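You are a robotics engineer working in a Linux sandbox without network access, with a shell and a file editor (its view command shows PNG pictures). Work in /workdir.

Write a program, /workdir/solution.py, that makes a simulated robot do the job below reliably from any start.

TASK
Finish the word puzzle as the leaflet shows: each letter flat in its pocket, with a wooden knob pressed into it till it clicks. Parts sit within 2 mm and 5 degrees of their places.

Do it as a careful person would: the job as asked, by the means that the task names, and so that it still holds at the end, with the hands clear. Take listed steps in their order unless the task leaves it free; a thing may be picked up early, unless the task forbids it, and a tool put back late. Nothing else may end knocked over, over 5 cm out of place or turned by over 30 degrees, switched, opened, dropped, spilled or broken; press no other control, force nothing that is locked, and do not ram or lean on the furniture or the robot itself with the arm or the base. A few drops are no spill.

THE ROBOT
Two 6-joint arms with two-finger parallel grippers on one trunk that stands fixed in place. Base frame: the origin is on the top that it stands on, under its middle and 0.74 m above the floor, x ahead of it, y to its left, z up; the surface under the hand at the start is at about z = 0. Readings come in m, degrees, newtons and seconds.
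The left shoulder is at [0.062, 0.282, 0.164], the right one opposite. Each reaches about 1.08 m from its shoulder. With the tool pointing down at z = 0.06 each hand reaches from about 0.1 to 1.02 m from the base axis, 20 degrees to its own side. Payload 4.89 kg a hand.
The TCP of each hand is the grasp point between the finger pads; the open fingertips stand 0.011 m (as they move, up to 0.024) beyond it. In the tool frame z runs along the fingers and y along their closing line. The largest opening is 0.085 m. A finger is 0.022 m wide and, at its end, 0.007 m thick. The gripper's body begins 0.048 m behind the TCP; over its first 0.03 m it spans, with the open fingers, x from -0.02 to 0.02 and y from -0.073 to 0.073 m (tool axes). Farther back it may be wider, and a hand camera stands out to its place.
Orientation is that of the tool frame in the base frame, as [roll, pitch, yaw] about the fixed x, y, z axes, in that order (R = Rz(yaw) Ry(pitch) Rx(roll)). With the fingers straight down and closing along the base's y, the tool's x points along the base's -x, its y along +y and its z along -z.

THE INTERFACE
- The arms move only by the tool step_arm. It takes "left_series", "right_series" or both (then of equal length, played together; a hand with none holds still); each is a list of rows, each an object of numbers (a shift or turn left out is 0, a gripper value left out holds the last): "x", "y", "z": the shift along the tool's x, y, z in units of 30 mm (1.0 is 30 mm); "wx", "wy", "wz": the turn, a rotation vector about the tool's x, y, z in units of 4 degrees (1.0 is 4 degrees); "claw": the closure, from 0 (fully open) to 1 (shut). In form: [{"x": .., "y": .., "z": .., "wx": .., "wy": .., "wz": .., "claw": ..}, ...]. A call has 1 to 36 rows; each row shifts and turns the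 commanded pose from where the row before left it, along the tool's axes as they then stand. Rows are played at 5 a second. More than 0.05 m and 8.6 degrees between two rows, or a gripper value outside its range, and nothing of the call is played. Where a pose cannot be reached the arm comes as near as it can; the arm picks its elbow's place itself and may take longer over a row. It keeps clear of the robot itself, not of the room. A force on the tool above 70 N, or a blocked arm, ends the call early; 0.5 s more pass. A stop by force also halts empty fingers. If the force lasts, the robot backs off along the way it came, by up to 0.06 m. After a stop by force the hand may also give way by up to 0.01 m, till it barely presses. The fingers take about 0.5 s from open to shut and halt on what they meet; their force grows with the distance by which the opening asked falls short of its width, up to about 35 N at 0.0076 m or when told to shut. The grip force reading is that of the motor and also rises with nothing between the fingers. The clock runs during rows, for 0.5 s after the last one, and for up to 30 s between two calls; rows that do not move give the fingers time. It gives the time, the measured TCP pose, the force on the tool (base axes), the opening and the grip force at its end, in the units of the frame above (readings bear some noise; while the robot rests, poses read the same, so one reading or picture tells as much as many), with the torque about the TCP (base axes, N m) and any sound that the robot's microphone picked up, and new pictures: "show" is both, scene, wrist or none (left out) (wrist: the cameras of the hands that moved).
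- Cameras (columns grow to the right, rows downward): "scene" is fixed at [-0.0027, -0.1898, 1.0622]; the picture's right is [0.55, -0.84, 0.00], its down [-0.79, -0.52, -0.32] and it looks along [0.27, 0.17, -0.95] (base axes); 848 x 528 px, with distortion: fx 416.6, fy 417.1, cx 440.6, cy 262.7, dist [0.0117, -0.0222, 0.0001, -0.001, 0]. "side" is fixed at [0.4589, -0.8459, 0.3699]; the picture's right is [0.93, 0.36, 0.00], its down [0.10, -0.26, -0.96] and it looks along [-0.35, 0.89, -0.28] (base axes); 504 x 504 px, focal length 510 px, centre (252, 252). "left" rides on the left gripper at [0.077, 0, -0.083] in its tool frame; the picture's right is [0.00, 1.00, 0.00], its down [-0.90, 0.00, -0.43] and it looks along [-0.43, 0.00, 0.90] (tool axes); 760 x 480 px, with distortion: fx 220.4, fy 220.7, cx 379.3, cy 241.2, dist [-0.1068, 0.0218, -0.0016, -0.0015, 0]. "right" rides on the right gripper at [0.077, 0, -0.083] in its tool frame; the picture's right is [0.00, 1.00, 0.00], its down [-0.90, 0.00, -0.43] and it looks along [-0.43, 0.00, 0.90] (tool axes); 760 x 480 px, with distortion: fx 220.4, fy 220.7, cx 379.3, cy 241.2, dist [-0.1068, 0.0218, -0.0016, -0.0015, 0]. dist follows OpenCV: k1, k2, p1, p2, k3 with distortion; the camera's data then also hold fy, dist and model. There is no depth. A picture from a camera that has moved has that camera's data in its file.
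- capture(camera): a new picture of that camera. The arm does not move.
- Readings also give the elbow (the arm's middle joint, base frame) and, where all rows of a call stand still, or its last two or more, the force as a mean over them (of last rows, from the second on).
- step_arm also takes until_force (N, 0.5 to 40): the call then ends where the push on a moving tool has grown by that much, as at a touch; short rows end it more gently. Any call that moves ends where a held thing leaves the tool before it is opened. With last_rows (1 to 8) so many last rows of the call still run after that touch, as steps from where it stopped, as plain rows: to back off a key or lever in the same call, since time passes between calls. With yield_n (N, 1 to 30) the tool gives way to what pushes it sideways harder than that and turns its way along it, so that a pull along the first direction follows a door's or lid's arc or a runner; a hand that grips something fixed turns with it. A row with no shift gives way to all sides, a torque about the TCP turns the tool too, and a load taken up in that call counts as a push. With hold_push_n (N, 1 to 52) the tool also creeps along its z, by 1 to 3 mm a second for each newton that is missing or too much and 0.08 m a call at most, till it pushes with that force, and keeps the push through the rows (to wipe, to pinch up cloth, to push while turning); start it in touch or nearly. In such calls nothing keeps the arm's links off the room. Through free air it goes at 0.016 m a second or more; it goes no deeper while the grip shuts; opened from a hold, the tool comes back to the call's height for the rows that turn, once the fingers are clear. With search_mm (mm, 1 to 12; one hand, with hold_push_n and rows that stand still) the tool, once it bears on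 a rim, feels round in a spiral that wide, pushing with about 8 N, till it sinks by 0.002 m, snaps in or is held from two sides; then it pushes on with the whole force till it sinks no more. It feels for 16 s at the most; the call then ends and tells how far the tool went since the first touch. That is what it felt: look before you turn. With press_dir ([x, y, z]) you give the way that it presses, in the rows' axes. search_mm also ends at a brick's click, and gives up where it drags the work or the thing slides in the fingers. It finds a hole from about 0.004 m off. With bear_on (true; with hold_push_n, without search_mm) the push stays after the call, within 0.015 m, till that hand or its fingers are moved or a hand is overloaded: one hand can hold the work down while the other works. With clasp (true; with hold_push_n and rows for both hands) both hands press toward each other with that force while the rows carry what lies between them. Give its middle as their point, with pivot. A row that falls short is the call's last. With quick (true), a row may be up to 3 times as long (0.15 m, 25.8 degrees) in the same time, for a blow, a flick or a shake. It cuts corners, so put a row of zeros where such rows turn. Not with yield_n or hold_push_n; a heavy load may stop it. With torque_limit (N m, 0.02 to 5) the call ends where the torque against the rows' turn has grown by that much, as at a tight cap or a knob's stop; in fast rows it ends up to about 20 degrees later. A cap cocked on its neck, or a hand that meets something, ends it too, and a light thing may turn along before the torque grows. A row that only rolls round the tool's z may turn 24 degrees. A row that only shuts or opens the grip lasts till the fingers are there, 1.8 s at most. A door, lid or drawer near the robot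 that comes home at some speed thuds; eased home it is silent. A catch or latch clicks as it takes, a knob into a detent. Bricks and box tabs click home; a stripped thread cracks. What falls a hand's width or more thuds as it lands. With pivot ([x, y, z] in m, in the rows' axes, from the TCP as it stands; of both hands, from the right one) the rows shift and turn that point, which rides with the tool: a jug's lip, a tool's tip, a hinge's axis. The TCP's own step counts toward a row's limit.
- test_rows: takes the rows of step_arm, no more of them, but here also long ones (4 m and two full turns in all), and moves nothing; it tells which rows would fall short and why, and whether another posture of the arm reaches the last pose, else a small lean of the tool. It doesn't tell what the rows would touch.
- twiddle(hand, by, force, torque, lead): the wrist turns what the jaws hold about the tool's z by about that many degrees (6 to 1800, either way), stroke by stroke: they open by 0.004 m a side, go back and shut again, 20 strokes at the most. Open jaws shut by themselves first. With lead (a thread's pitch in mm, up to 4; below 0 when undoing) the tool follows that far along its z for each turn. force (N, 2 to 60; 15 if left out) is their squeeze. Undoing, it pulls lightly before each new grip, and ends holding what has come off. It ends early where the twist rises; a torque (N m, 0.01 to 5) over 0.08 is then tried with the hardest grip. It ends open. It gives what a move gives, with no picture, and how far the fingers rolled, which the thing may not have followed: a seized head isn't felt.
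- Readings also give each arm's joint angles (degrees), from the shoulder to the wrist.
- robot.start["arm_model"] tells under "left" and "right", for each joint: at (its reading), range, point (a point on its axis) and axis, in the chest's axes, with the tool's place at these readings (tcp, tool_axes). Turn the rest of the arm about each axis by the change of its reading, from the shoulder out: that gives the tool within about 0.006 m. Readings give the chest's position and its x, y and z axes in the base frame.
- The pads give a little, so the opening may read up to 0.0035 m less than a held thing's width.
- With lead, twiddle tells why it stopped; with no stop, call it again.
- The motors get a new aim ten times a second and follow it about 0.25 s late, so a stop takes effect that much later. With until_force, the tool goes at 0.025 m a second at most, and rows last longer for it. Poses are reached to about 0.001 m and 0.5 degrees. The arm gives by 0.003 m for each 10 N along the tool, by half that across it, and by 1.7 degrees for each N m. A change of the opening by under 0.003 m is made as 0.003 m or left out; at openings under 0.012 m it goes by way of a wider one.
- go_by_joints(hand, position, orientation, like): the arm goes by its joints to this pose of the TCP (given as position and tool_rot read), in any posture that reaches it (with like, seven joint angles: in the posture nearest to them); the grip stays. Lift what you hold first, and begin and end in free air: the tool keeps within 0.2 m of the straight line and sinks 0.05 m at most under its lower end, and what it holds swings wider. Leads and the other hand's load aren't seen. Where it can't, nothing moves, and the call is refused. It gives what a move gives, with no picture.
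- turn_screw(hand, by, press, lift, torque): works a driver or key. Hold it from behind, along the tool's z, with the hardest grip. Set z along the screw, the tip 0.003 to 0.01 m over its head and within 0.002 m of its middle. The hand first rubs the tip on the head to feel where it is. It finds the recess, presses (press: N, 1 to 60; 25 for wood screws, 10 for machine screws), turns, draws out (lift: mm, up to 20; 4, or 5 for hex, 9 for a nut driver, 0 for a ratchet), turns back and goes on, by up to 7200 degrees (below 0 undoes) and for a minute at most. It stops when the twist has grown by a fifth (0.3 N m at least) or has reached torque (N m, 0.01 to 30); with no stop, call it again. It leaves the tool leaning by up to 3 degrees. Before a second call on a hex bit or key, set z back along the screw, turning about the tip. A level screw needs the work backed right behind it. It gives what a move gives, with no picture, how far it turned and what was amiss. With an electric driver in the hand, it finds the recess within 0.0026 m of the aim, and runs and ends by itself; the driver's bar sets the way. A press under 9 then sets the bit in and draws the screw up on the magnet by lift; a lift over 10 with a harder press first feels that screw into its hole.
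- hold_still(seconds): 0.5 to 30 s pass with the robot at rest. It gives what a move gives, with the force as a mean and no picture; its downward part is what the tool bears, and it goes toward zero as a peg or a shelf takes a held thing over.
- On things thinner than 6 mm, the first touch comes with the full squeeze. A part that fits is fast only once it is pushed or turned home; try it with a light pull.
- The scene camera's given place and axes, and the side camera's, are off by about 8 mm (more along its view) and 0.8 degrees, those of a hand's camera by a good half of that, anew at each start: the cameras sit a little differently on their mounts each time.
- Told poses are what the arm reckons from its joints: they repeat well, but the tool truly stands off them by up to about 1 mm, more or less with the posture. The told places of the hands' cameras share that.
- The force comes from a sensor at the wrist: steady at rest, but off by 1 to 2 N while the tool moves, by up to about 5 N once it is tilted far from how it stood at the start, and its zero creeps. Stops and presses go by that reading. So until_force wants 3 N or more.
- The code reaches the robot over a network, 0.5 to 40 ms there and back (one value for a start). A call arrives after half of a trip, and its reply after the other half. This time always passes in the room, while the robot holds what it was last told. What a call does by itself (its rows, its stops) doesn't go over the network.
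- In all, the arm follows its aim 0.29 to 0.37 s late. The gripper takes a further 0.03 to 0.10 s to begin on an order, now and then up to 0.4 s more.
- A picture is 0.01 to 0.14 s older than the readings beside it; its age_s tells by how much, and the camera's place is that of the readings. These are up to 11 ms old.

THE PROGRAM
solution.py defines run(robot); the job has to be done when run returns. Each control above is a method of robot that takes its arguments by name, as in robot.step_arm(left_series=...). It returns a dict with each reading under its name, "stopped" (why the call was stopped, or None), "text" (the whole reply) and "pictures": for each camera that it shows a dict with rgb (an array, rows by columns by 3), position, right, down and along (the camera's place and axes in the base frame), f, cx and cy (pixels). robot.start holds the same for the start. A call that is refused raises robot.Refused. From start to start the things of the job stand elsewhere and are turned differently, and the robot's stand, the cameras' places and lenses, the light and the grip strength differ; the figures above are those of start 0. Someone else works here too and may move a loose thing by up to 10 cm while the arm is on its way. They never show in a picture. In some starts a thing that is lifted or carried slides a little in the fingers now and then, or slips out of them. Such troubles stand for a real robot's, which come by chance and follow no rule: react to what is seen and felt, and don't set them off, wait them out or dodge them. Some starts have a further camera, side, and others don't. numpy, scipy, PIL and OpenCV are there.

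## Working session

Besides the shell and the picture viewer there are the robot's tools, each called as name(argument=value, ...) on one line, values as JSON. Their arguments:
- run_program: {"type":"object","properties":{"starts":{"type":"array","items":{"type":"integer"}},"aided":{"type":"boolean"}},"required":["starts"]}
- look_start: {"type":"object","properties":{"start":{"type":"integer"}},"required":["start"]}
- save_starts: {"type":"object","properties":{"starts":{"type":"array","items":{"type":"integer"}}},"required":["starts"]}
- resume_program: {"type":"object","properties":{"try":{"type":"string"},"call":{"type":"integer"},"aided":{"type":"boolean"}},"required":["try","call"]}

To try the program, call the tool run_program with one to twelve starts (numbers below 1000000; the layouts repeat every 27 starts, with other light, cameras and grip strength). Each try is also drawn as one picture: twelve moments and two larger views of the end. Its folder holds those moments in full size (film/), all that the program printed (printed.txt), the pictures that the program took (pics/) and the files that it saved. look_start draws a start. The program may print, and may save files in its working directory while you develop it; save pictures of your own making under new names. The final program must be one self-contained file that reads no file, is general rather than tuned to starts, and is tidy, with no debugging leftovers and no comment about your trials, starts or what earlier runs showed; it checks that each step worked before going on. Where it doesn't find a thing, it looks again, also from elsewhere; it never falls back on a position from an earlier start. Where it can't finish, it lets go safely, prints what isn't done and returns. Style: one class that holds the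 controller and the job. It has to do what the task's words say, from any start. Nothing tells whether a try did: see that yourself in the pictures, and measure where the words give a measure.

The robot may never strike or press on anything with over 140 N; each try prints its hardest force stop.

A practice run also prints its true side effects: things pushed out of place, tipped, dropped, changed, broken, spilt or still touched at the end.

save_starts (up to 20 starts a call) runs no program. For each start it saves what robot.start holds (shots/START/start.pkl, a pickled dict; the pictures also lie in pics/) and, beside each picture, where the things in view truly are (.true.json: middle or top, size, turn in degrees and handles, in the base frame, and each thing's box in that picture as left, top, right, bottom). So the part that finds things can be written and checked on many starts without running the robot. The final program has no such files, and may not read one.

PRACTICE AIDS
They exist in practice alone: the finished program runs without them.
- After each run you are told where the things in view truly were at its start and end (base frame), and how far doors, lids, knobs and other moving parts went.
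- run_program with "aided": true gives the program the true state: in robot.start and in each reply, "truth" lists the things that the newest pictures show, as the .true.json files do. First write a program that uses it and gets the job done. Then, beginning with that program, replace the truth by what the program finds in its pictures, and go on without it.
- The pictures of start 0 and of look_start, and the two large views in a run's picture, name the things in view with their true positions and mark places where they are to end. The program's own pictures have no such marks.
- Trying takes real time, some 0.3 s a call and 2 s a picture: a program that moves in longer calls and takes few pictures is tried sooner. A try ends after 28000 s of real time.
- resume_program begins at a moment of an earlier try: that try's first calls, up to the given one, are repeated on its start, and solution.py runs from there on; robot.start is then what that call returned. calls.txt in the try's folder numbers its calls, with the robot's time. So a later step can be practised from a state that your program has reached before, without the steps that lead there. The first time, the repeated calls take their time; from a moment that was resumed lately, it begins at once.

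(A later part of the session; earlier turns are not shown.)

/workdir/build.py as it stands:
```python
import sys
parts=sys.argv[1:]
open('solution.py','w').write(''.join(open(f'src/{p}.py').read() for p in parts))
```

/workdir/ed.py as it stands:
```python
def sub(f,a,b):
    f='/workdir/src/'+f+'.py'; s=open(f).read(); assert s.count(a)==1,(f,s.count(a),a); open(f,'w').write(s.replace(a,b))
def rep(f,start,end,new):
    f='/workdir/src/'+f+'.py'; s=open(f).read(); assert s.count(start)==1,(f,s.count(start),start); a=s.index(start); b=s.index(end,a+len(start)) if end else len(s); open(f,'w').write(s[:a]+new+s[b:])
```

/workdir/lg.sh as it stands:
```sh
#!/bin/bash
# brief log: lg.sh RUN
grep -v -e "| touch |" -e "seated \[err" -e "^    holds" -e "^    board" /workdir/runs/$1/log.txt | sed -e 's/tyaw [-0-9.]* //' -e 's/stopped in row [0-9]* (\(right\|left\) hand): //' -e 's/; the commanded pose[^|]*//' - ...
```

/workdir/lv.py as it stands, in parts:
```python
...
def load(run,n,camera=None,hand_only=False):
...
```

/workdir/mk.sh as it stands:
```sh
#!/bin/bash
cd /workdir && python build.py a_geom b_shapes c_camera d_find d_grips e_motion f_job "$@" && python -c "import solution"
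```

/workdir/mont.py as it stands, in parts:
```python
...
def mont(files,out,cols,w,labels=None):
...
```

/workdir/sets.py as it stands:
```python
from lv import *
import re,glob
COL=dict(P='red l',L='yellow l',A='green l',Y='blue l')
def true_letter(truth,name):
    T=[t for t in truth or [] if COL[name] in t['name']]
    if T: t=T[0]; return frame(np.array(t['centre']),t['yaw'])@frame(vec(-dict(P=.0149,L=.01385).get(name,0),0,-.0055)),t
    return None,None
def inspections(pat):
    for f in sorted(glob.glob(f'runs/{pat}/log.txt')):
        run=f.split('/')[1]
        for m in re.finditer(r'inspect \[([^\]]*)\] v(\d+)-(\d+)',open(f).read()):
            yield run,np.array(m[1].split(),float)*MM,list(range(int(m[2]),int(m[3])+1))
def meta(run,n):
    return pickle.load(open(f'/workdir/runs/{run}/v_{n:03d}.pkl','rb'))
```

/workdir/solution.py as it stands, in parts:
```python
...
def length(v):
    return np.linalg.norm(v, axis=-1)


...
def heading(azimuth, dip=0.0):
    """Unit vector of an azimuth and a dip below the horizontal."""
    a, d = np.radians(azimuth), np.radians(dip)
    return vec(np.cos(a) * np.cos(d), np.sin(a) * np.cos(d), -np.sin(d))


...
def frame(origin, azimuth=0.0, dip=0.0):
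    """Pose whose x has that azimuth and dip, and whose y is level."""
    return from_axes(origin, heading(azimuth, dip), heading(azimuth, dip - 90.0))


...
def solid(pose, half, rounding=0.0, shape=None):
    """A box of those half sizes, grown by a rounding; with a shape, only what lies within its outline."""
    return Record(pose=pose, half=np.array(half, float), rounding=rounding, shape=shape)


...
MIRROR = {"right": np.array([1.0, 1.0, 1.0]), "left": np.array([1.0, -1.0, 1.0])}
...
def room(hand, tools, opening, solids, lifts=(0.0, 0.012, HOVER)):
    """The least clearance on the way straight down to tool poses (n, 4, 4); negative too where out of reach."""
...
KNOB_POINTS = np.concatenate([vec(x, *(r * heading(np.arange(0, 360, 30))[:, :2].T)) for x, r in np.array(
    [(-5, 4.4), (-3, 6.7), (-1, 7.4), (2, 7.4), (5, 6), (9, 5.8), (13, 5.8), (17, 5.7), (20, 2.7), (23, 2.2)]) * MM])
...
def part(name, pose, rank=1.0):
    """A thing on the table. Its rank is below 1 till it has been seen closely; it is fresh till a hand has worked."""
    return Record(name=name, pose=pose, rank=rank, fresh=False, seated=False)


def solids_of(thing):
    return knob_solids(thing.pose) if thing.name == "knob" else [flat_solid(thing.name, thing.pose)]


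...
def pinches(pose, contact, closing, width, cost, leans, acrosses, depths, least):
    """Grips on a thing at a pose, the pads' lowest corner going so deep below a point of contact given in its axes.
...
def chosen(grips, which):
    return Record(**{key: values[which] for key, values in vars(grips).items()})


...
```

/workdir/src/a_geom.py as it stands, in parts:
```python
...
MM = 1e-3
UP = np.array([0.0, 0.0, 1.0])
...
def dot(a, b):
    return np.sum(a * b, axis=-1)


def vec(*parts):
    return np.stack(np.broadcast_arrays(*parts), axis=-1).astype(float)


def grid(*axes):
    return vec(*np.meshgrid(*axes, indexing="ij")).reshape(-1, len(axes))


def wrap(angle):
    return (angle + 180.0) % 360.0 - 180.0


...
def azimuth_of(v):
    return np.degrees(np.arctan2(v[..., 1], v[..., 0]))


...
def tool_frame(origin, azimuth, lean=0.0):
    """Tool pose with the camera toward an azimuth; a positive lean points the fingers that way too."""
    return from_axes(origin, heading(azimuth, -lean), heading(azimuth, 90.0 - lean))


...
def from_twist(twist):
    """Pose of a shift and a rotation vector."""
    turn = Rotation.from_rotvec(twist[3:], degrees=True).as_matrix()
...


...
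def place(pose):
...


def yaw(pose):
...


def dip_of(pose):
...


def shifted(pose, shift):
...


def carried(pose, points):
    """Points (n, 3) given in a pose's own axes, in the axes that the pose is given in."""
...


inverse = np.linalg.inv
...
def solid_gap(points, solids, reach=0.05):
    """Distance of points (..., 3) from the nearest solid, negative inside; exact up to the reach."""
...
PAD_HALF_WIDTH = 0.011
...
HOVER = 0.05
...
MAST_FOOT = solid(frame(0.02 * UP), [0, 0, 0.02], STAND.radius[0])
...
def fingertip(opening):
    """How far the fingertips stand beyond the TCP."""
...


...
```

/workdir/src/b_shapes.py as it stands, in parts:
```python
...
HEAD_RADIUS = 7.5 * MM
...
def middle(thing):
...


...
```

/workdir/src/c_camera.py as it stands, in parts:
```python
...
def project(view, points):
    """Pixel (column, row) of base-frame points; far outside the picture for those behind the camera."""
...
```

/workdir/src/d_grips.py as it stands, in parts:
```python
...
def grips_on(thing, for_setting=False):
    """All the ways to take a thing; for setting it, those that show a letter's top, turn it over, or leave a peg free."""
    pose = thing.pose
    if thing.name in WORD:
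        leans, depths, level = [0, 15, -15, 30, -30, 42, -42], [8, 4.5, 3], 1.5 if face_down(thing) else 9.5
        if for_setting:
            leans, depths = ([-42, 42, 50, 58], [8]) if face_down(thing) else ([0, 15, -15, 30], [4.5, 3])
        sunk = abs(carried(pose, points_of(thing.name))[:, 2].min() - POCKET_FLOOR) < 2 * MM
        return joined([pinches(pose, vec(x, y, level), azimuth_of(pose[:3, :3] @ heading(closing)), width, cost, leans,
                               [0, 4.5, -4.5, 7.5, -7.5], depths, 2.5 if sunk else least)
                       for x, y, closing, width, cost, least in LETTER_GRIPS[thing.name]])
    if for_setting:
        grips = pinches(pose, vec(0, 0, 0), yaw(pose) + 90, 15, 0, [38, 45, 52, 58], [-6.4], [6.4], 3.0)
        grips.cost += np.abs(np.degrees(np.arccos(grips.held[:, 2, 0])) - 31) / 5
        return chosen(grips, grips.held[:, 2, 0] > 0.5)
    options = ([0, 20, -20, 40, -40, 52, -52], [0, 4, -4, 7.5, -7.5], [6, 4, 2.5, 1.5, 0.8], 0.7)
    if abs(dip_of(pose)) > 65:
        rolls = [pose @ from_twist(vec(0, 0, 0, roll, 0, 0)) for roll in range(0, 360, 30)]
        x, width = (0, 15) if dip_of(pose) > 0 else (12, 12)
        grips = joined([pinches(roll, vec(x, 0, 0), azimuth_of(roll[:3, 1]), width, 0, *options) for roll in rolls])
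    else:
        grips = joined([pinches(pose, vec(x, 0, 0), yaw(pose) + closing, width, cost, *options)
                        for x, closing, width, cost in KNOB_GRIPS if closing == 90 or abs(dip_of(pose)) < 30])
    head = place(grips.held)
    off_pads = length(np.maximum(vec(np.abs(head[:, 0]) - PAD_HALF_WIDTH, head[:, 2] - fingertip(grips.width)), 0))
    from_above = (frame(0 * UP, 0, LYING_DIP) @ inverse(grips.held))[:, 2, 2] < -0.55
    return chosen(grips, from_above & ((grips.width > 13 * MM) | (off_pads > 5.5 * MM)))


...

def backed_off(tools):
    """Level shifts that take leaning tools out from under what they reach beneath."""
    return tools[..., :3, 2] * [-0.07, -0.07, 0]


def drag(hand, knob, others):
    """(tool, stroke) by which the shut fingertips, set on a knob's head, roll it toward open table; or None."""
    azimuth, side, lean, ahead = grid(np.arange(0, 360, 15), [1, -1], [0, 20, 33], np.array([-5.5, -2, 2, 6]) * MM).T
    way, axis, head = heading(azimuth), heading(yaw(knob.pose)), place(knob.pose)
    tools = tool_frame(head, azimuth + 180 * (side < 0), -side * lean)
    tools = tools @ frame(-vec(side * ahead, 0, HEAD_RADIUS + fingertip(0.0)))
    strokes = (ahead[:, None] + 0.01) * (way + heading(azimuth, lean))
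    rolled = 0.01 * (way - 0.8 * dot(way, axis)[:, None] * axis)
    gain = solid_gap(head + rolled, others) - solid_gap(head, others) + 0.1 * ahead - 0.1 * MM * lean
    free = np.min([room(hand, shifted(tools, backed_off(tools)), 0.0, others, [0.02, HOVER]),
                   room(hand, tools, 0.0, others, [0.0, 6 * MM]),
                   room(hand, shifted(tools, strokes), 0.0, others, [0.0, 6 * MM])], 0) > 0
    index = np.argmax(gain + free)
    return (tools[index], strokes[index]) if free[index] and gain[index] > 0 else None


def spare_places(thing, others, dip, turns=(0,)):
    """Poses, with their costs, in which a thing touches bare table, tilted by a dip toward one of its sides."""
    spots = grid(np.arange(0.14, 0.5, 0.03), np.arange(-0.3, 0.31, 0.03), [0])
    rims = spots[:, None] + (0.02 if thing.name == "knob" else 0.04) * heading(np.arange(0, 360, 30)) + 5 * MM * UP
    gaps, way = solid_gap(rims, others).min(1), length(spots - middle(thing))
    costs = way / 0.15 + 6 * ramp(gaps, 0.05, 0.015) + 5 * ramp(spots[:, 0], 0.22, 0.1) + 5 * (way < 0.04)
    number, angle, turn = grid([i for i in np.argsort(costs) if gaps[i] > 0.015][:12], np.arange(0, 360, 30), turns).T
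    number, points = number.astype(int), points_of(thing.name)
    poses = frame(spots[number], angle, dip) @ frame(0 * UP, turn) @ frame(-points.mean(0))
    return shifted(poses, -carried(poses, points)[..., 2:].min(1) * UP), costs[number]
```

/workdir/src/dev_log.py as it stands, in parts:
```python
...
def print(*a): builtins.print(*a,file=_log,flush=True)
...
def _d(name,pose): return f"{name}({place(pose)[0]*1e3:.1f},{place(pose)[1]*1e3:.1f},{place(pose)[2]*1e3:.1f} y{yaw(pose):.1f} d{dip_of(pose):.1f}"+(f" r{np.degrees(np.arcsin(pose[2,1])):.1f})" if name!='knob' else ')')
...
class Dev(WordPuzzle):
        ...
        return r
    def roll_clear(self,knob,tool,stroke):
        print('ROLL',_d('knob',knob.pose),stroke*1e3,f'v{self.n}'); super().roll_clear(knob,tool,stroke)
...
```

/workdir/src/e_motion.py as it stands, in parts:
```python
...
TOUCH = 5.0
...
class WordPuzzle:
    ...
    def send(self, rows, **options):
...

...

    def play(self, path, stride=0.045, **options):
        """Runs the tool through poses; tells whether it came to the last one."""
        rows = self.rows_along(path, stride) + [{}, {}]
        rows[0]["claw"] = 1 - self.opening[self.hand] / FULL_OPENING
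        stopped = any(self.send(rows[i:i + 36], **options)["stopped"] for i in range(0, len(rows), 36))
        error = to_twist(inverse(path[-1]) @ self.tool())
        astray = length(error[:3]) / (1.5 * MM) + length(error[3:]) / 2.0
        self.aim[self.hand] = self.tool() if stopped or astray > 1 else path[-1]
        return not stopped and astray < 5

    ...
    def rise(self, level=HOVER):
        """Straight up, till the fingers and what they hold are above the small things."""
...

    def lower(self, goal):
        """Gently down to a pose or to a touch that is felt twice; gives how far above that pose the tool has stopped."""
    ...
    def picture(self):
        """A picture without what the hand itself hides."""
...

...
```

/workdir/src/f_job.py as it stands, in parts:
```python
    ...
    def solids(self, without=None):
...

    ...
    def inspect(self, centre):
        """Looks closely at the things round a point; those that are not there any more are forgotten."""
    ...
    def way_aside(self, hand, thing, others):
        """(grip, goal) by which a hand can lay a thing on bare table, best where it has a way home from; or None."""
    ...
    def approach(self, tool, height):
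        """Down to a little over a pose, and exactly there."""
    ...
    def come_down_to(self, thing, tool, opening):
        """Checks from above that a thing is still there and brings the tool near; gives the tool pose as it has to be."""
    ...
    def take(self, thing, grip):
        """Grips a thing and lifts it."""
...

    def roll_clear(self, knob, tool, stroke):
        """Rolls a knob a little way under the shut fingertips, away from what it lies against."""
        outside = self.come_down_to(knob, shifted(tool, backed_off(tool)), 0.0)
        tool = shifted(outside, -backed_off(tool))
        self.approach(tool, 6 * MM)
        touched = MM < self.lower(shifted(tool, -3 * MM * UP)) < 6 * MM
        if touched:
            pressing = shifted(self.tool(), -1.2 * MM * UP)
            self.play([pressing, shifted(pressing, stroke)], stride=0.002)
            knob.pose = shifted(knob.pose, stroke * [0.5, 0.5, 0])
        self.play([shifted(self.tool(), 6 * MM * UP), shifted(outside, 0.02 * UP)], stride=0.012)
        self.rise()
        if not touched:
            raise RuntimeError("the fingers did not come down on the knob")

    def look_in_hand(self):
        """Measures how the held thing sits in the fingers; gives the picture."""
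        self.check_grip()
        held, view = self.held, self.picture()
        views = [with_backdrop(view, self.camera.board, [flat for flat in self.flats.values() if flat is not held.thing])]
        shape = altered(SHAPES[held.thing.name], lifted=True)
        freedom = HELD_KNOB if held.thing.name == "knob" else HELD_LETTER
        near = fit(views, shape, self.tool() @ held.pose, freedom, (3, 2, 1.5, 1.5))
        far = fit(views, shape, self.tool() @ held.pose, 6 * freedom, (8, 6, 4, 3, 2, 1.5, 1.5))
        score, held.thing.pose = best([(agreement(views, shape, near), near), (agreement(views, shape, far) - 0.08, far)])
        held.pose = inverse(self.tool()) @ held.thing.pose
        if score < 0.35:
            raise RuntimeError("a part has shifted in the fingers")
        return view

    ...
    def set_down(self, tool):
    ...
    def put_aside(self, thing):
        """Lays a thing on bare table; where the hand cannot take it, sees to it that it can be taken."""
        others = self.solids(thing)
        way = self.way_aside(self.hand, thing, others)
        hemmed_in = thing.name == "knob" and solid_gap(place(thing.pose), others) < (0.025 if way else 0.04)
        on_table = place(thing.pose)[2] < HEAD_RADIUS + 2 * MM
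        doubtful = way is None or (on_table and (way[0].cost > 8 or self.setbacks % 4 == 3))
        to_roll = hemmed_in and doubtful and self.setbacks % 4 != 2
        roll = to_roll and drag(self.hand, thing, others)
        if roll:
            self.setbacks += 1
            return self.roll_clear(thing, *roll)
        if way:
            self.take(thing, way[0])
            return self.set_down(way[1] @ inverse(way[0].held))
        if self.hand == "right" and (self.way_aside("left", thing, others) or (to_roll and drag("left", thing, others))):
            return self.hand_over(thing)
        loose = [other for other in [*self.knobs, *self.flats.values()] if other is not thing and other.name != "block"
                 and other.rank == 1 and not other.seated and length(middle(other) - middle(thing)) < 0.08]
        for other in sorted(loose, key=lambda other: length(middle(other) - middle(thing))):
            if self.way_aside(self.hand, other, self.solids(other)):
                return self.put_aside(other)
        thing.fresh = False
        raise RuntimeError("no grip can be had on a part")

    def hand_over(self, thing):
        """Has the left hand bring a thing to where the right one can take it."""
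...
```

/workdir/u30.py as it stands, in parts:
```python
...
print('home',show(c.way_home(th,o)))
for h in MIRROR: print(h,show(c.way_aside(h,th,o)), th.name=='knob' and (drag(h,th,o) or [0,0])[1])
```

```bash
cd /workdir && ./lg.sh 031_start137 200 | head -90
```

```text
inspect [ 43.5 -28. 7. ] v104-106 t694.9
 Y(213.4,-34.3,5.0 y-90.6 d-0.0 r0.0) seated 
 block(334.7,61.4,-0.0 y-90.1 d0.0 r-0.0) 
 knob(45.0,-33.4,8.2 y24.3 d6.5) 
ROLL knob(45.0,-33.4,8.2 y24.3 d6.5) [12.7 -7.4 -4.4] v107
 <come 0.97> lower short 0.9 roll_clear
Setback at the Y: the fingers did not come down on the knob.
inspect [ 51.7 -29.8 7.3] v108-110 t724.5
 knob(44.1,-31.8,7.8 y23.3 d6.3) 
Setback at the Y: no grip can be had on a part.
inspect [ 51.4 -28.7 6.9] v111-113 t730.5
 knob(43.9,-32.0,7.6 y22.8 d5.8) 
ROLL knob(43.9,-32.0,7.6 y22.8 d5.8) [ 5.9 -5.9 -2.5] v114
 lower short 3.2 roll_clear
inspect [ 53.9 -31. 6.8] v115-117 t761.5
 knob(44.0,-31.5,7.7 y23.0 d7.0) 
ROLL knob(44.0,-31.5,7.7 y23.0 d7.0) [ 5.9 -5.9 -2.5] v118
 lower short 2.9 roll_clear
inspect [ 54. -30.7 6.7] v119-121 t795.6
 knob(44.1,-31.6,8.0 y22.6 d5.6) 
ROLL knob(44.1,-31.6,8.0 y22.6 d5.6) [ 5.9 -5.9 -2.5] v122
 lower short 2.6 roll_clear
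inspect [ 53.9 -31.3 7.2] v123-125 t835.9
 knob(43.9,-31.5,7.5 y22.6 d7.1) 
Setback at the Y: no grip can be had on a part.
inspect [ 51.2 -28.4 6.5] v126-128 t845.1
 knob(43.8,-31.3,7.7 y23.2 d7.2) 
ROLL knob(43.8,-31.3,7.7 y23.2 d7.2) [ 5.9 -5.9 -2.5] v129
 lower short 2.6 roll_clear
inspect [ 53.6 -30.5 6.7] v130-132 t888.6
 knob(43.8,-31.2,7.6 y22.8 d6.9) 
ROLL knob(43.8,-31.2,7.6 y22.8 d6.9) [ 5.9 -5.9 -2.5] v133
 lower short 3.0 roll_clear
inspect [ 53.4 -30.6 6.7] v134-136 t923.6
 knob(44.1,-31.0,8.1 y21.9 d6.0) 
ROLL knob(44.1,-31.0,8.1 y21.9 d6.0) [ 5.9 -5.9 -2.5] v137
 lower short 2.1 roll_clear
inspect [ 54.1 -30.7 7.2] v138-140 t957.4
 knob(44.0,-31.2,7.8 y23.1 d7.1) 
Setback at the Y: no grip can be had on a part.
inspect [ 51.3 -28.1 6.8] v141-143 t963.8
 knob(44.0,-31.3,7.8 y23.0 d6.9) 
ROLL knob(44.0,-31.3,7.8 y23.0 d6.9) [ 5.9 -5.9 -2.5] v144
 lower short 2.2 roll_clear
inspect [ 54. -30.8 6.9] v145-147 t998.3
 knob(44.1,-31.1,7.9 y22.2 d6.5) 
ROLL knob(44.1,-31.1,7.9 y22.2 d6.5) [ 5.9 -5.9 -2.5] v148
 lower short 2.4 roll_clear
inspect [ 54. -30.6 7. ] v149-151 t1032.2
 knob(44.0,-31.2,8.2 y22.0 d6.1) 
ROLL knob(44.0,-31.2,8.2 y22.0 d6.1) [ 5.9 -5.9 -2.5] v152
 lower short 2.4 roll_clear
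inspect [ 54. -30.5 7.4] v153-155 t1066.4
 knob(43.7,-30.8,7.9 y22.1 d6.3) 
Setback at the Y: no grip can be had on a part.
inspect [ 51.1 -27.8 7.1] v156-158 t1072.9
 knob(43.3,-30.4,7.6 y18.8 d6.4) 
ROLL knob(43.3,-30.4,7.6 y18.8 d6.4) [ 5.9 -5.9 -2.5] v159
 lower short 3.7 roll_clear
inspect [ 53.2 -29.9 6.7] v160-162 t1107.0
 knob(43.2,-30.4,7.7 y19.7 d6.2) 
ROLL knob(43.2,-30.4,7.7 y19.7 d6.2) [ 5.9 -5.9 -2.5] v163
 lower short 3.1 roll_clear
Traceback (most recent call last):
 File "solution.py", line 1811, in run
 try: experiment(c)
 ~~~~~~~~~~^^^
 File "solution.py", line 1814, in experiment
 def experiment(c): c.resume()
 ~~~~~~~~^^
 File "solution.py", line 1790, in resume
 self.take_turn=take_turn; self.work()
 ~~~~~~~~~^^
 File "solution.py", line 1706, in work
 raise RuntimeError("there were too many setbacks")
RuntimeError: there were too many setbacks
```

```bash
cd /workdir && cat > e_roll.py <<'E'
def experiment(c):
    def tr(tag):
        c.picture(); T=[t for t in c.truth or [] if 'wooden knob' in t['name'] and t['centre'][0]<.12]
        tip=carried(c.tool(),vec(0,0,[fingertip(0.)]))[0]
        c.send([{}]*2)
        builtins.print(tag,'v',c.n-1,'tip',tip*1e3,'F',np.array(c.readings['right_wrist_force']),[(np.array(t['centre'])*1e3,t['yaw']) for t in T])
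    c.inspect(vec(.0435,-.028,.007))
    for k in range(2):
        knob=c.knobs[0]; builtins.print(_d('knob',knob.pose))
        tool,stroke=drag('right',knob,c.solids(knob)); builtins.print(yaw(tool),dip_of(tool),stroke*1e3)
        outside = c.come_down_to(knob, shifted(tool, backed_off(tool)), 0.0)
        tool = shifted(outside, -backed_off(tool))
        c.approach(tool, 6 * MM); tr('over')
        builtins.print(c.lower(shifted(tool, -3 * MM * UP))); tr('touch')
        p=shifted(c.tool(), -1.2 * MM * UP*k); c.play([p],stride=.002); tr('press')
        for f in (.33,.66,1): c.play([shifted(p,stroke*f)],stride=.002); tr(f'stroke {f}')
        c.play([shifted(c.tool(), 6 * MM * UP), shifted(outside, 0.02 * UP)], stride=0.012); tr('off'); c.rise()
        c.inspect(middle(knob))
E
python xp.py 030_start137 103 e_roll.py
```

```text
resume at call 436
```

resume_program(try="030_start137", call=436, aided=true)

```text
start 137: the program ran to its end; ended at 785 s after 79 calls; force stops 0; side effects: none; picture: runs/032_start137/film.png
truly, at the start (base frame, m): red letter middle [0.046, -0.095, 0.006], turned -77.0 degrees; yellow letter middle [0.083, 0.203, 0.006], turned 25.0 degrees; green letter middle [0.287, 0.325, 0.006], turned 72.0 degrees; blue letter middle [0.378, -0.126, 0.006], turned -7.0 degrees; wooden knob middle [0.103, -0.118, 0.006], turned -122.0 degrees; wooden knob middle [0.365, 0.214, 0.006], turned -136.0 degrees; wooden knob middle [0.399, 0.043, 0.006], turned -82.0 degrees; wooden knob middle [0.399, 0.141, 0.006], turned -26.0 degrees; leaflet middle [0.572, 0.09, 0.133], turned -83.0 degrees; brown supply box middle [0.57, 0.58, 0.05], turned -85.0 degrees; knob block middle [0.335, 0.06, 0.009], turned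 -90.0 degrees; white supply box middle [0.56, -0.47, 0.05], turned -92.0 degrees
truly, at the end (base frame, m): red letter middle [0.215, 0.159, 0.011], turned -91.0 degrees; yellow letter middle [0.215, 0.096, 0.011], turned -90.0 degrees; green letter middle [0.214, 0.029, 0.011], turned -90.0 degrees; blue letter middle [0.214, -0.035, 0.011], turned -91.0 degrees; wooden knob middle [0.21, 0.174, 0.024], turned -106.0 degrees; wooden knob middle [0.207, 0.11, 0.024], turned 30.0 degrees; wooden knob middle [0.053, -0.029, 0.007], turned 107.0 degrees; wooden knob middle [0.228, 0.029, 0.024], turned 105.0 degrees; puzzle board middle [0.215, 0.061, 0.006], turned -90.0 degrees; knob block middle [0.335, 0.06, 0.009], turned -90.0 degrees; brown supply box middle [0.31, -0.44, 0.028], turned -94.0 degrees
knob(45.1,-33.5,8.1 y25.0 d7.3)
-30.00000000000003 33.0 [12.7 -7.4 -4.4]
over v 108 tip [ 49.1 -36.1  19.6] F [ 1.5 -0.2  0.6] [(array([ 54., -31.,   7.]), 105.0)]
0.0016927189243443712
touch v 109 tip [ 49.4 -35.5  12. ] F [ 2.1 -0.3  4.3] [(array([ 53., -28.,   7.]), 108.0)]
press v 110 tip [ 49.3 -35.5  12. ] F [ 2.1 -0.3  4.4] [(array([ 53., -28.,   7.]), 108.0)]
stroke 0.33 v 111 tip [ 53.  -37.7   9.8] F [1.3 0.2 1.1] [(array([ 53., -29.,   7.]), 107.0)]
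stroke 0.66 v 112 tip [ 57.  -40.1   8.1] F [ 1.6 -0.1  0.7] [(array([ 53., -29.,   7.]), 107.0)]
stroke 1 v 113 tip [ 61.3 -42.9   6.2] F [1.5 0.2 1.2] [(array([ 53., -29.,   7.]), 107.0)]
off v 114 tip [ 82.8 -55.   33.3] F [1.  0.  0.7] [(array([ 53., -29.,   7.]), 107.0)]
knob(44.0,-31.7,7.7 y23.4 d6.9)
-45.00000000000002 33.0 [ 5.9 -5.9 -2.5]
over v 119 tip [ 49.4 -37.4  16.9] F [2.4 0.  1.5] [(array([ 53., -29.,   7.]), 107.0)]
0.0028906814238011287
touch v 120 tip [ 49.7 -37.4  10.9] F [ 2.7 -0.7  2.1] [(array([ 53., -29.,   7.]), 108.0)]
press v 121 tip [ 50.  -37.4  10.7] F [ 2.7 -1.   4.1] [(array([ 53., -29.,   7.]), 107.0)]
stroke 0.33 v 122 tip [ 51.7 -39.2   9.2] F [2.9 0.2 1.3] [(array([ 53., -29.,   7.]), 107.0)]
stroke 0.66 v 123 tip [ 53.8 -41.2   8. ] F [2.  1.1 1. ] [(array([ 53., -29.,   7.]), 107.0)]
stroke 1 v 124 tip [ 55.7 -43.5   7.4] F [2.  0.8 0.8] [(array([ 53., -29.,   7.]), 107.0)]
off v 125 tip [ 76.7 -63.4  31. ] F [2.1 0.6 0.9] [(array([ 53., -29.,   7.]), 107.0)]
done PLA t 784.5 pics 129
```

```bash
cd /workdir && cat > u49.py <<'E'
from sets import *
ims=[];labs=[]
for n in (108,109,111,112,119,121,122,124):
    v=load('032_start137',n); d=meta('032_start137',n)
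    rgb=cv2.imdecode(d['pic']['rgb'],1)
    u=project(v,vec(.045,-.033,.008)[None])[0].astype(int)
    im=rgb[max(u[1]-45,0):u[1]+45,u[0]-60:u[0]+60]; im=cv2.resize(np.clip(im*1.6,0,255).astype(np.uint8),None,fx=4,fy=4,interpolation=cv2.INTER_CUBIC)
    ims.append(im); labs.append(n)
mont(ims,'v/a.png',4,480,labs)
E
./mk.sh dev_log; python u49.py
```

```text
(no output)
```

View /workdir/v/a.png

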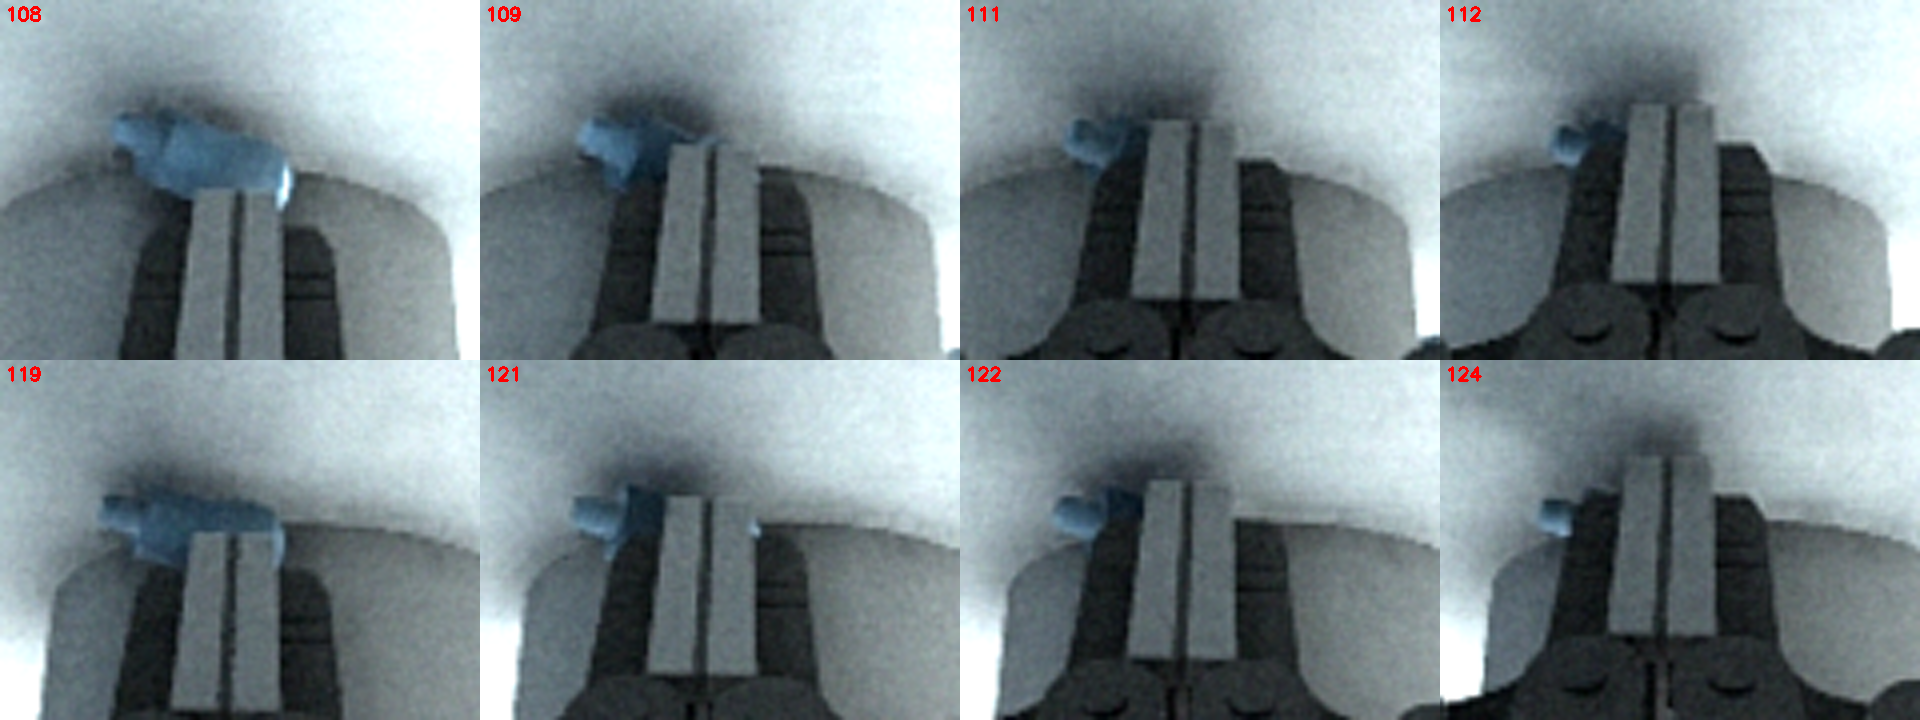

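```bash
cd /workdir && cat > u50.py <<'E'
import solution as S
from solution import *
np.set_printoptions(precision=1)
others=[solid(frame(0.02 * UP), [0, 0, 0.02], .0475)]
def feas(h,k,kg,lifts):
    options = ([0, 20, -20,30,-30, 40, -40, 52, -52,60,-60], [0, 4, -4, 7.5, -7.5], [6, 4, 2.5, 1.5, 0.8], 0.7)
    x,cl,w=kg
    g=pinches(k.pose, vec(x, 0, 0), yaw(k.pose) + cl, w, 0, *options)
    g=chosen(g,room(h,g.tool,g.width,others,[0.])>0)
    if not len(g.cost): return 0
    g=chosen(g,room(h,g.tool,g.opening,others+solids_of(k),lifts)>0)
    return len(g.cost)
KG=[(0,90,15),(0,50,15),(0,130,15),(12,90,12),(15.5,90,12),(20.5,90,6),(9,0,28.3)]
for b in (-60,-35,0,25):
    for rel in (0,30,60,80,90,100,120,150,-30,-60,-90,-120):
      for r in np.arange(.05,.09,.0005):
        k=part('knob',frame(r*heading(b)+.0075*UP,b+rel,7))
        if length(carried(k.pose,KNOB_POINTS)[:,:2]).min()>.0465: break
      print(b,rel,'%.1f'%(r*1e3),'hover',[max(feas(h,k,kg,(0,.012,.05)) for h in MIRROR) for kg in KG],'low',[max(feas(h,k,kg,(0,.012)) for h in MIRROR) for kg in KG])
E
python u50.py
```

```text
(no output)
```

```bash
cd /workdir && cat log.txt
```

```text
-60 0 52.0 hover [0, 0, 0, 18, 39, 21, 0] low [0, 0, 0, 18, 39, 21, 0]
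-60 30 53.0 hover [0, 0, 0, 0, 1, 6, 0] low [0, 0, 0, 0, 10, 12, 0]
-60 60 54.0 hover [0, 0, 0, 0, 0, 0, 0] low [0, 0, 0, 0, 0, 0, 0]
-60 80 54.0 hover [0, 0, 0, 0, 0, 0, 0] low [0, 0, 0, 0, 0, 0, 0]
-60 90 54.0 hover [0, 0, 0, 0, 0, 0, 0] low [0, 0, 0, 0, 0, 0, 0]
-60 100 54.5 hover [0, 0, 0, 0, 0, 0, 0] low [0, 0, 0, 0, 0, 0, 0]
-60 120 58.5 hover [0, 0, 0, 0, 0, 0, 0] low [0, 0, 0, 0, 0, 0, 0]
-60 150 66.5 hover [3, 0, 7, 0, 0, 0, 0] low [3, 0, 10, 0, 0, 0, 0]
-60 -30 53.0 hover [0, 0, 0, 0, 4, 6, 0] low [0, 0, 0, 0, 4, 6, 0]
-60 -60 54.0 hover [0, 0, 0, 0, 0, 0, 0] low [0, 0, 0, 0, 0, 0, 0]
-60 -90 54.0 hover [0, 0, 0, 0, 0, 0, 0] low [0, 0, 0, 0, 0, 0, 0]
-60 -120 58.5 hover [0, 0, 0, 0, 0, 0, 0] low [0, 0, 0, 0, 0, 0, 0]
-35 0 52.0 hover [0, 0, 0, 0, 0, 4, 0] low [0, 0, 0, 18, 36, 18, 0]
-35 30 53.0 hover [0, 0, 0, 0, 0, 0, 0] low [0, 0, 0, 0, 10, 12, 0]
-35 60 54.0 hover [0, 0, 0, 0, 0, 0, 0] low [0, 0, 0, 0, 0, 0, 0]
-35 80 54.0 hover [0, 0, 0, 0, 0, 0, 0] low [0, 0, 0, 0, 0, 0, 0]
-35 90 54.0 hover [0, 0, 0, 0, 0, 0, 0] low [0, 0, 0, 0, 0, 0, 0]
-35 100 54.5 hover [0, 0, 0, 0, 0, 0, 0] low [0, 0, 0, 0, 0, 0, 0]
-35 120 58.5 hover [0, 0, 0, 0, 0, 0, 0] low [0, 0, 0, 0, 0, 0, 0]
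-35 150 66.5 hover [6, 0, 0, 0, 0, 0, 0] low [6, 0, 9, 0, 0, 0, 0]
-35 -30 53.0 hover [0, 0, 0, 0, 10, 10, 0] low [0, 0, 0, 0, 10, 10, 0]
-35 -60 54.0 hover [0, 0, 0, 0, 0, 0, 0] low [0, 0, 0, 0, 0, 0, 0]
-35 -90 54.0 hover [0, 0, 0, 0, 0, 0, 0] low [0, 0, 0, 0, 0, 0, 0]
-35 -120 58.5 hover [0, 0, 0, 0, 0, 0, 0] low [0, 0, 0, 0, 0, 0, 0]
0 0 52.0 hover [0, 0, 0, 0, 0, 4, 0] low [0, 0, 0, 18, 36, 18, 0]
0 30 53.0 hover [0, 0, 0, 0, 0, 0, 0] low [0, 0, 0, 0, 10, 12, 0]
0 60 54.0 hover [0, 0, 0, 0, 0, 0, 0] low [0, 0, 0, 0, 0, 0, 0]
0 80 54.0 hover [0, 0, 0, 0, 0, 0, 0] low [0, 0, 0, 0, 0, 0, 0]
0 90 54.0 hover [0, 0, 0, 0, 0, 0, 0] low [0, 0, 0, 0, 0, 0, 0]
0 100 54.5 hover [0, 0, 0, 0, 0, 0, 0] low [0, 0, 0, 0, 0, 0, 0]
0 120 58.5 hover [0, 0, 0, 0, 0, 0, 0] low [0, 0, 0, 0, 0, 0, 0]
0 150 66.5 hover [0, 0, 0, 0, 0, 0, 0] low [6, 0, 9, 0, 0, 0, 0]
0 -30 53.0 hover [0, 0, 0, 0, 0, 0, 0] low [0, 0, 0, 0, 10, 12, 0]
0 -60 54.0 hover [0, 0, 0, 0, 0, 0, 0] low [0, 0, 0, 0, 0, 0, 0]
0 -90 54.0 hover [0, 0, 0, 0, 0, 0, 0] low [0, 0, 0, 0, 0, 0, 0]
0 -120 58.5 hover [0, 0, 0, 0, 0, 0, 0] low [0, 0, 0, 0, 0, 0, 0]
25 0 52.0 hover [0, 0, 0, 0, 0, 0, 0] low [0, 0, 0, 18, 30, 15, 0]
25 30 53.0 hover [0, 0, 0, 0, 0, 8, 0] low [0, 0, 0, 0, 10, 12, 0]
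25 60 54.0 hover [0, 0, 0, 0, 0, 0, 0] low [0, 0, 0, 0, 0, 0, 0]
25 80 54.0 hover [0, 0, 0, 0, 0, 0, 0] low [0, 0, 0, 0, 0, 0, 0]
25 90 54.0 hover [0, 0, 0, 0, 0, 0, 0] low [0, 0, 0, 0, 0, 0, 0]
25 100 54.5 hover [0, 0, 0, 0, 0, 0, 0] low [0, 0, 0, 0, 0, 0, 0]
25 120 58.5 hover [0, 0, 0, 0, 0, 0, 0] low [0, 0, 0, 0, 0, 0, 0]
25 150 66.5 hover [0, 0, 0, 0, 0, 0, 0] low [6, 0, 9, 0, 0, 0, 0]
25 -30 53.0 hover [0, 0, 0, 0, 0, 0, 0] low [0, 0, 0, 0, 10, 12, 0]
25 -60 54.0 hover [0, 0, 0, 0, 0, 0, 0] low [0, 0, 0, 0, 0, 0, 0]
25 -90 54.0 hover [0, 0, 0, 0, 0, 0, 0] low [0, 0, 0, 0, 0, 0, 0]
25 -120 58.5 hover [0, 0, 0, 0, 0, 0, 0] low [0, 0, 0, 0, 0, 0, 0]
```

```bash
cd /workdir && python - <<'E'
from ed import *
rep('d_grips','def backed_off(tools):','def spare_places','''def backed_off(tools):
    """Level shifts that take leaning tools out from under what they reach beneath."""
    return tools[..., :3, 2] * [-0.07, -0.07, 0]


def best_nudge(hand, tools, strokes, gain, depth, others):
    """Of strokes with the shut fingertips, so much deeper than their first touch, the free one that gains most; or None."""
    for share in np.linspace(0, 1, 7):
        along = shifted(tools, share * strokes)
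        gain = gain * (room(hand, along, 0.0, others, [0.0, 6 * MM]) > 0)
        gain = gain * (room(hand, shifted(along, backed_off(tools)), 0.0, others, [0.02, HOVER]) > 0)
    index = np.argmax(gain)
    return Record(tool=tools[index], stroke=strokes[index], depth=depth) if gain[index] > 0 else None


def roll(hand, knob, others):
    """A nudge by which the fingertips, set on a knob's head, roll it toward open table."""
    azimuth, turn, ahead = grid(np.arange(0, 360, 15), [0, 180], np.array([-5.5, -2, 2, 6]) * MM).T
    way, axis, head = heading(azimuth), heading(yaw(knob.pose)), place(knob.pose)
    tools = tool_frame(head + HEAD_RADIUS * UP - ahead[:, None] * way, azimuth + turn) @ frame(-fingertip(0.0) * UP)
    rolled = 0.01 * (way - 0.8 * dot(way, axis)[:, None] * axis)
    gain = solid_gap(head + rolled, others) - solid_gap(head, others) + 0.1 * ahead
    return best_nudge(hand, tools, 2 * (ahead[:, None] + 0.01) * way, gain, 1.2 * MM, others)


def shove(hand, knob, others):
    """A nudge by which a corner of the leaning fingertips pushes a knob, peg first, along what it lies against."""
    turn, side, facing, lean, overlap = grid(np.arange(-60, 61, 5), [90, -90], [1, -1], [15, 21, 27, 33], [MM, 2.5 * MM]).T
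    azimuth, head = yaw(knob.pose) + turn, place(knob.pose)
    way, rise = heading(azimuth), 2 * PAD_HALF_WIDTH * np.sin(np.radians(lean))
    corner = vec(head[0], head[1], rise) + overlap[:, None] * heading(azimuth + side) - 0.018 * way
    tools = tool_frame(corner, azimuth + side * facing, lean * facing) @ frame(-vec(facing * PAD_HALF_WIDTH, 0, fingertip(0.0)))
    gaps = solid_gap(head + np.linspace(0, 0.07, 8)[:, None, None] * way, others) - solid_gap(head, others)
    gain = (gaps[-1] - 2 * rise + overlap + 0.02) * (gaps.min(0) > -MM) * (gaps[-1] > 0.01)
    return best_nudge(hand, tools, 0.06 * way, gain, -0.8 * MM, others)


''')
rep('f_job','    def roll_clear(self, knob, tool, stroke):','    def look_in_hand','''    def nudge_clear(self, knob, nudge):
        """Moves a knob a little way with the shut fingertips, away from what it lies against."""
        back = backed_off(nudge.tool)
        tool = shifted(self.come_down_to(knob, shifted(nudge.tool, back), 0.0), -back)
        self.approach(tool, 6 * MM)
        touched = MM < self.lower(shifted(tool, -3 * MM * UP)) < 5 * MM
        if touched:
            start = shifted(self.tool(), -nudge.depth * UP)
            self.play([start, shifted(start, nudge.stroke)], stride=0.002, until_force=3 * TOUCH)
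            knob.pose = shifted(knob.pose, nudge.stroke / 2)
        self.play([shifted(self.tool(), 6 * MM * UP), shifted(self.tool(), back + 0.02 * UP)], stride=0.012)
        self.rise()
        if not touched:
            raise RuntimeError("the fingers did not come down where they should")

''')
rep('f_job','        to_roll = hemmed_in and doubtful','        loose = [other for other in','''        to_nudge = hemmed_in and doubtful and self.setbacks % 4 != 2

        def nudge_by(hand):
            return to_nudge and (roll(hand, thing, others) or (way is None and shove(hand, thing, others)))

        nudge = nudge_by(self.hand)
        if nudge:
            self.setbacks += 1
            return self.nudge_clear(thing, nudge)
        if way:
            self.take(thing, way[0])
            return self.set_down(way[1] @ inverse(way[0].held))
        if self.hand == "right" and (self.way_aside("left", thing, others) or nudge_by("left")):
            return self.hand_over(thing)
''')
sub('d_grips','rolls = [pose @ from_twist(vec(0, 0, 0, roll, 0, 0)) for roll in range(0, 360, 30)]','turns = [pose @ from_twist(vec(0, 0, 0, angle, 0, 0)) for angle in range(0, 360, 30)]')
sub('d_grips','pinches(roll, vec(x, 0, 0), azimuth_of(roll[:3, 1]), width, 0, *options) for roll in rolls]','pinches(turn, vec(x, 0, 0), azimuth_of(turn[:3, 1]), width, 0, *options) for turn in turns]')
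rep('dev_log','    def roll_clear(self,knob,tool,stroke):','    def play(','''    def nudge_clear(self,knob,n):
        print('ROLL' if n.depth>0 else 'SHOVE',self.hand,_d('knob',knob.pose),n.stroke*1e3,f'az{yaw(n.tool):.0f} lean{-dip_of(n.tool):.0f} v{self.n}'); super().nudge_clear(knob,n)
''')
E
sed -i 's/(drag(h,th,o) or \[0,0\])\[1\]/[n and (n.stroke*1e3,dip_of(n.tool)) for n in (roll(h,th,o),shove(h,th,o))]/' u30.py
./mk.sh dev_log; python u30.py 030_start137 112 45,-34; cat > u47.py <<'E'
from sets import *
import time
np.set_printoptions(precision=1)
others=[MAST_FOOT]
for b in (-80,-55,-35,0,25,60):
    s=f'{b}: '; t=time.time()
    for rel in (0,30,60,90,120,150,-45,-75,-105):
      for r in np.arange(.05,.09,.0005):
        k=part('knob',frame(r*heading(b)+.0075*UP,b+rel,7))
        if length(carried(k.pose,KNOB_POINTS)[:,:2]).min()>.0465: break
      s+=f' | {rel} '
      for h in MIRROR:
        d=shove(h,k,others)
        s+=f"{h[0]}{'-' if d is None else '%.0f/%.0f'%(abs(dip_of(d.tool)),wrap(azimuth_of(d.stroke)-b))} "
    print(s,'%.1f'%(time.time()-t))
E
python u47.py
```

```text
home None
right None [None, (array([39.39, 45.26, -0.  ]), np.float64(-26.999999999999996))]
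left None [None, (array([46.65, 37.74, -0.  ]), np.float64(-26.999999999999996))]
-80:  | 0 r- l-  | 30 r- l33/90  | 60 r- l33/90  | 90 r- l33/90  | 120 r- l27/70  | 150 r- l33/90  | -45 r- l33/-80  | -75 r- l33/-80  | -105 r- l33/-75  9.0
-55:  | 0 r- l-  | 30 r- l33/80  | 60 r- l33/80  | 90 r- l33/80  | 120 r- l33/70  | 150 r- l21/90  | -45 r- l27/-85  | -75 r- l27/-80  | -105 r- l27/-80  9.5
-35:  | 0 r- l-  | 30 r33/85 l33/80  | 60 r27/80 l27/80  | 90 r27/80 l27/80  | 120 r27/85 l27/75  | 150 r21/90 l21/90  | -45 r27/-85 l27/-85  | -75 r27/-85 l27/-85  | -105 r27/-80 l27/-80  9.7
0:  | 0 r- l-  | 30 r33/80 l33/80  | 60 r27/85 l27/85  | 90 r27/85 l27/85  | 120 r27/75 l27/75  | 150 r21/90 l21/90  | -45 r27/-85 l27/-85  | -75 r27/-85 l27/-85  | -105 r33/-75 l33/-75  9.9
25:  | 0 r- l-  | 30 r33/80 l33/80  | 60 r33/80 l33/80  | 90 r33/80 l33/80  | 120 r27/70 l27/70  | 150 r21/90 l21/90  | -45 r27/-85 l27/-85  | -75 r27/-80 l27/-80  | -105 r27/-80 l27/-80  10.1
60:  | 0 r- l-  | 30 r33/80 l-  | 60 r27/80 l-  | 90 r27/80 l-  | 120 r21/80 l-  | 150 r21/90 l-  | -45 r33/-80 l-  | -75 r33/-80 l-  | -105 r33/-75 l-  9.0
```

```bash
cd /workdir && python - <<'E'
from ed import *
sub('d_grips','grid(np.arange(-60, 61, 5), [90, -90]','grid(np.arange(-90, 91, 5), [90, -90]')
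E
python xp.py 030_start137 103
```

```text
resume at call 436
```

resume_program(try="030_start137", call=436)

```text
start 137: the program ran to its end; ended at 964 s after 166 calls; force stops 0; side effects: none; picture: runs/033_start137/film.png
truly, at the start (base frame, m): red letter middle [0.046, -0.095, 0.006], turned -77.0 degrees; yellow letter middle [0.083, 0.203, 0.006], turned 25.0 degrees; green letter middle [0.287, 0.325, 0.006], turned 72.0 degrees; blue letter middle [0.378, -0.126, 0.006], turned -7.0 degrees; wooden knob middle [0.103, -0.118, 0.006], turned -122.0 degrees; wooden knob middle [0.365, 0.214, 0.006], turned -136.0 degrees; wooden knob middle [0.399, 0.043, 0.006], turned -82.0 degrees; wooden knob middle [0.399, 0.141, 0.006], turned -26.0 degrees; leaflet middle [0.572, 0.09, 0.133], turned -83.0 degrees; brown supply box middle [0.57, 0.58, 0.05], turned -85.0 degrees; knob block middle [0.335, 0.06, 0.009], turned -90.0 degrees; white supply box middle [0.56, -0.47, 0.05], turned -92.0 degrees
truly, at the end (base frame, m): red letter middle [0.216, 0.159, 0.011], turned -91.0 degrees; yellow letter middle [0.215, 0.096, 0.011], turned -90.0 degrees; green letter middle [0.214, 0.029, 0.011], turned -90.0 degrees; blue letter middle [0.214, -0.035, 0.011], turned -90.0 degrees; wooden knob middle [0.21, 0.174, 0.024], turned -106.0 degrees; wooden knob middle [0.207, 0.11, 0.024], turned 30.0 degrees; wooden knob middle [0.214, -0.035, 0.024], turned 180.0 degrees; wooden knob middle [0.228, 0.029, 0.024], turned 105.0 degrees; puzzle board middle [0.215, 0.061, 0.006], turned -90.0 degrees; knob block middle [0.335, 0.06, 0.009], turned -90.0 degrees; leaflet middle [0.572, 0.09, 0.133], turned -83.0 degrees
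done PLAY t 964.1 pics 141
```

```bash
cd /workdir && ./lg.sh 033_start137 200 | head -70
```

```text
inspect [ 43.5 -28. 7. ] v104-106 t694.9
 Y(213.4,-34.3,5.0 y-90.6 d-0.0 r0.0) seated 
 block(334.7,61.4,-0.0 y-90.1 d0.0 r-0.0) 
 knob(45.1,-33.5,8.0 y24.5 d6.1) 
SHOVE right knob(45.1,-33.5,8.0 y24.5 d6.1) [38.9 45.6 -0. ] az140 lean27 v107
 lower short 2.6 nudge_clear
inspect [71.5 -7.2 7.2] v108-110 t738.0
 knob(51.5,-13.7,8.1 y23.3 d7.1) 
SHOVE right knob(51.5,-13.7,8.1 y23.3 d7.1) [22.1 55.8 -0. ] az158 lean33 v111
 lower short 2.9 nudge_clear
inspect [70.4 17. 7.1] v112-114 t777.6
 knob(49.9,19.4,8.3 y15.8 d6.7) 
Setback at the Y: no grip can be had on a part.
inspect [57.6 21.6 7.3] v115-117 t786.1
 knob(49.0,18.8,7.9 y16.3 d6.4) 
SHOVE right knob(49.0,18.8,7.9 y16.3 d6.4) [ 26.6 -53.8 -0. ] az-154 lean33 v118
 lower short 2.7 nudge_clear
inspect [71.1 -5.6 7. ] v119-121 t826.1
 knob(71.1,-31.8,7.7 y30.4 d6.4) 
take right knob(71.1,-31.8,7.7 y30.4 d6.4) az132 lean40 w28.3 open40.3 cost10.4 v122
 <come 1.00> lower short -0.1 take
 send | the held thing left the tool| [166.2 -96.9 76.1] w16.1 [0.9 0.1 0.7]
 travel failed [ 33.5 9.1 122.1 91.5 95.9 -6.1]
Setback at the Y: the arm did not get where it was going.
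inspect [158.7 -97.8 40. ] v123-125 t852.0
 knob(122.6,-74.8,7.6 y49.8 d6.8) 
inspect [127.7 -68.7 6.7] v126-128 t858.5
 knob(122.8,-75.0,8.1 y50.2 d5.8) 
take right knob(122.8,-75.0,8.1 y50.2 d5.8) az-130 lean0 w15.0 open27.0 cost2.1 v129
 <come 1.00> lower short -0.0 take
 lower short 4.1 set_down
inspect [ 289.6 -149.6 6.9] v130-132 t888.7
 knob(281.9,-144.0,8.0 y-30.2 d6.0) 
take right knob(281.9,-144.0,8.0 y-30.2 d6.0) az-30 lean52 w15.0 open27.0 cost3.3 v133
 <come 1.00> lower short -0.1 take
 <look 0.85> <look 0.86> in hand v134 w14.5 [ 0.6 -0.2 0. 0. 0. -0.9] knob(213.4,-34.4,88.7 y112.1 d89.2) 
 lower short 5.6 stand_in
 lower short 3.4 stand_in
 send hold_push_n=8 | | [197.3 -38.6 50.9] w14.5 [1. 0.8 5.9]
inspect [218.6 -34.3 10.5] v135-137 t934.8
 Y(212.7,-33.6,5.0 y-90.3 d-0.0 r0.0) seated 
 knob(213.2,-33.9,36.7 y-105.4 d87.6) 
press Y
 lower short 5.9 press
 send hold_push_n=8 | | [212.8 -32.7 64.8] w0.0 [0.7 0.3 8. ]
 send hold_push_n=14 | | [212.6 -33.4 62.9] w0.0 [ 0.7 0.9 11.9]
 send hold_push_n=19 | | snap [212.6 -33.9 61.3] w0.0 [-0.8 1.4 18.9]
 lower short 2.1 press
PRESSED Y True 959.3
 <look 1.00> <look 0.99> <look 0.95> <look 0.99>
```

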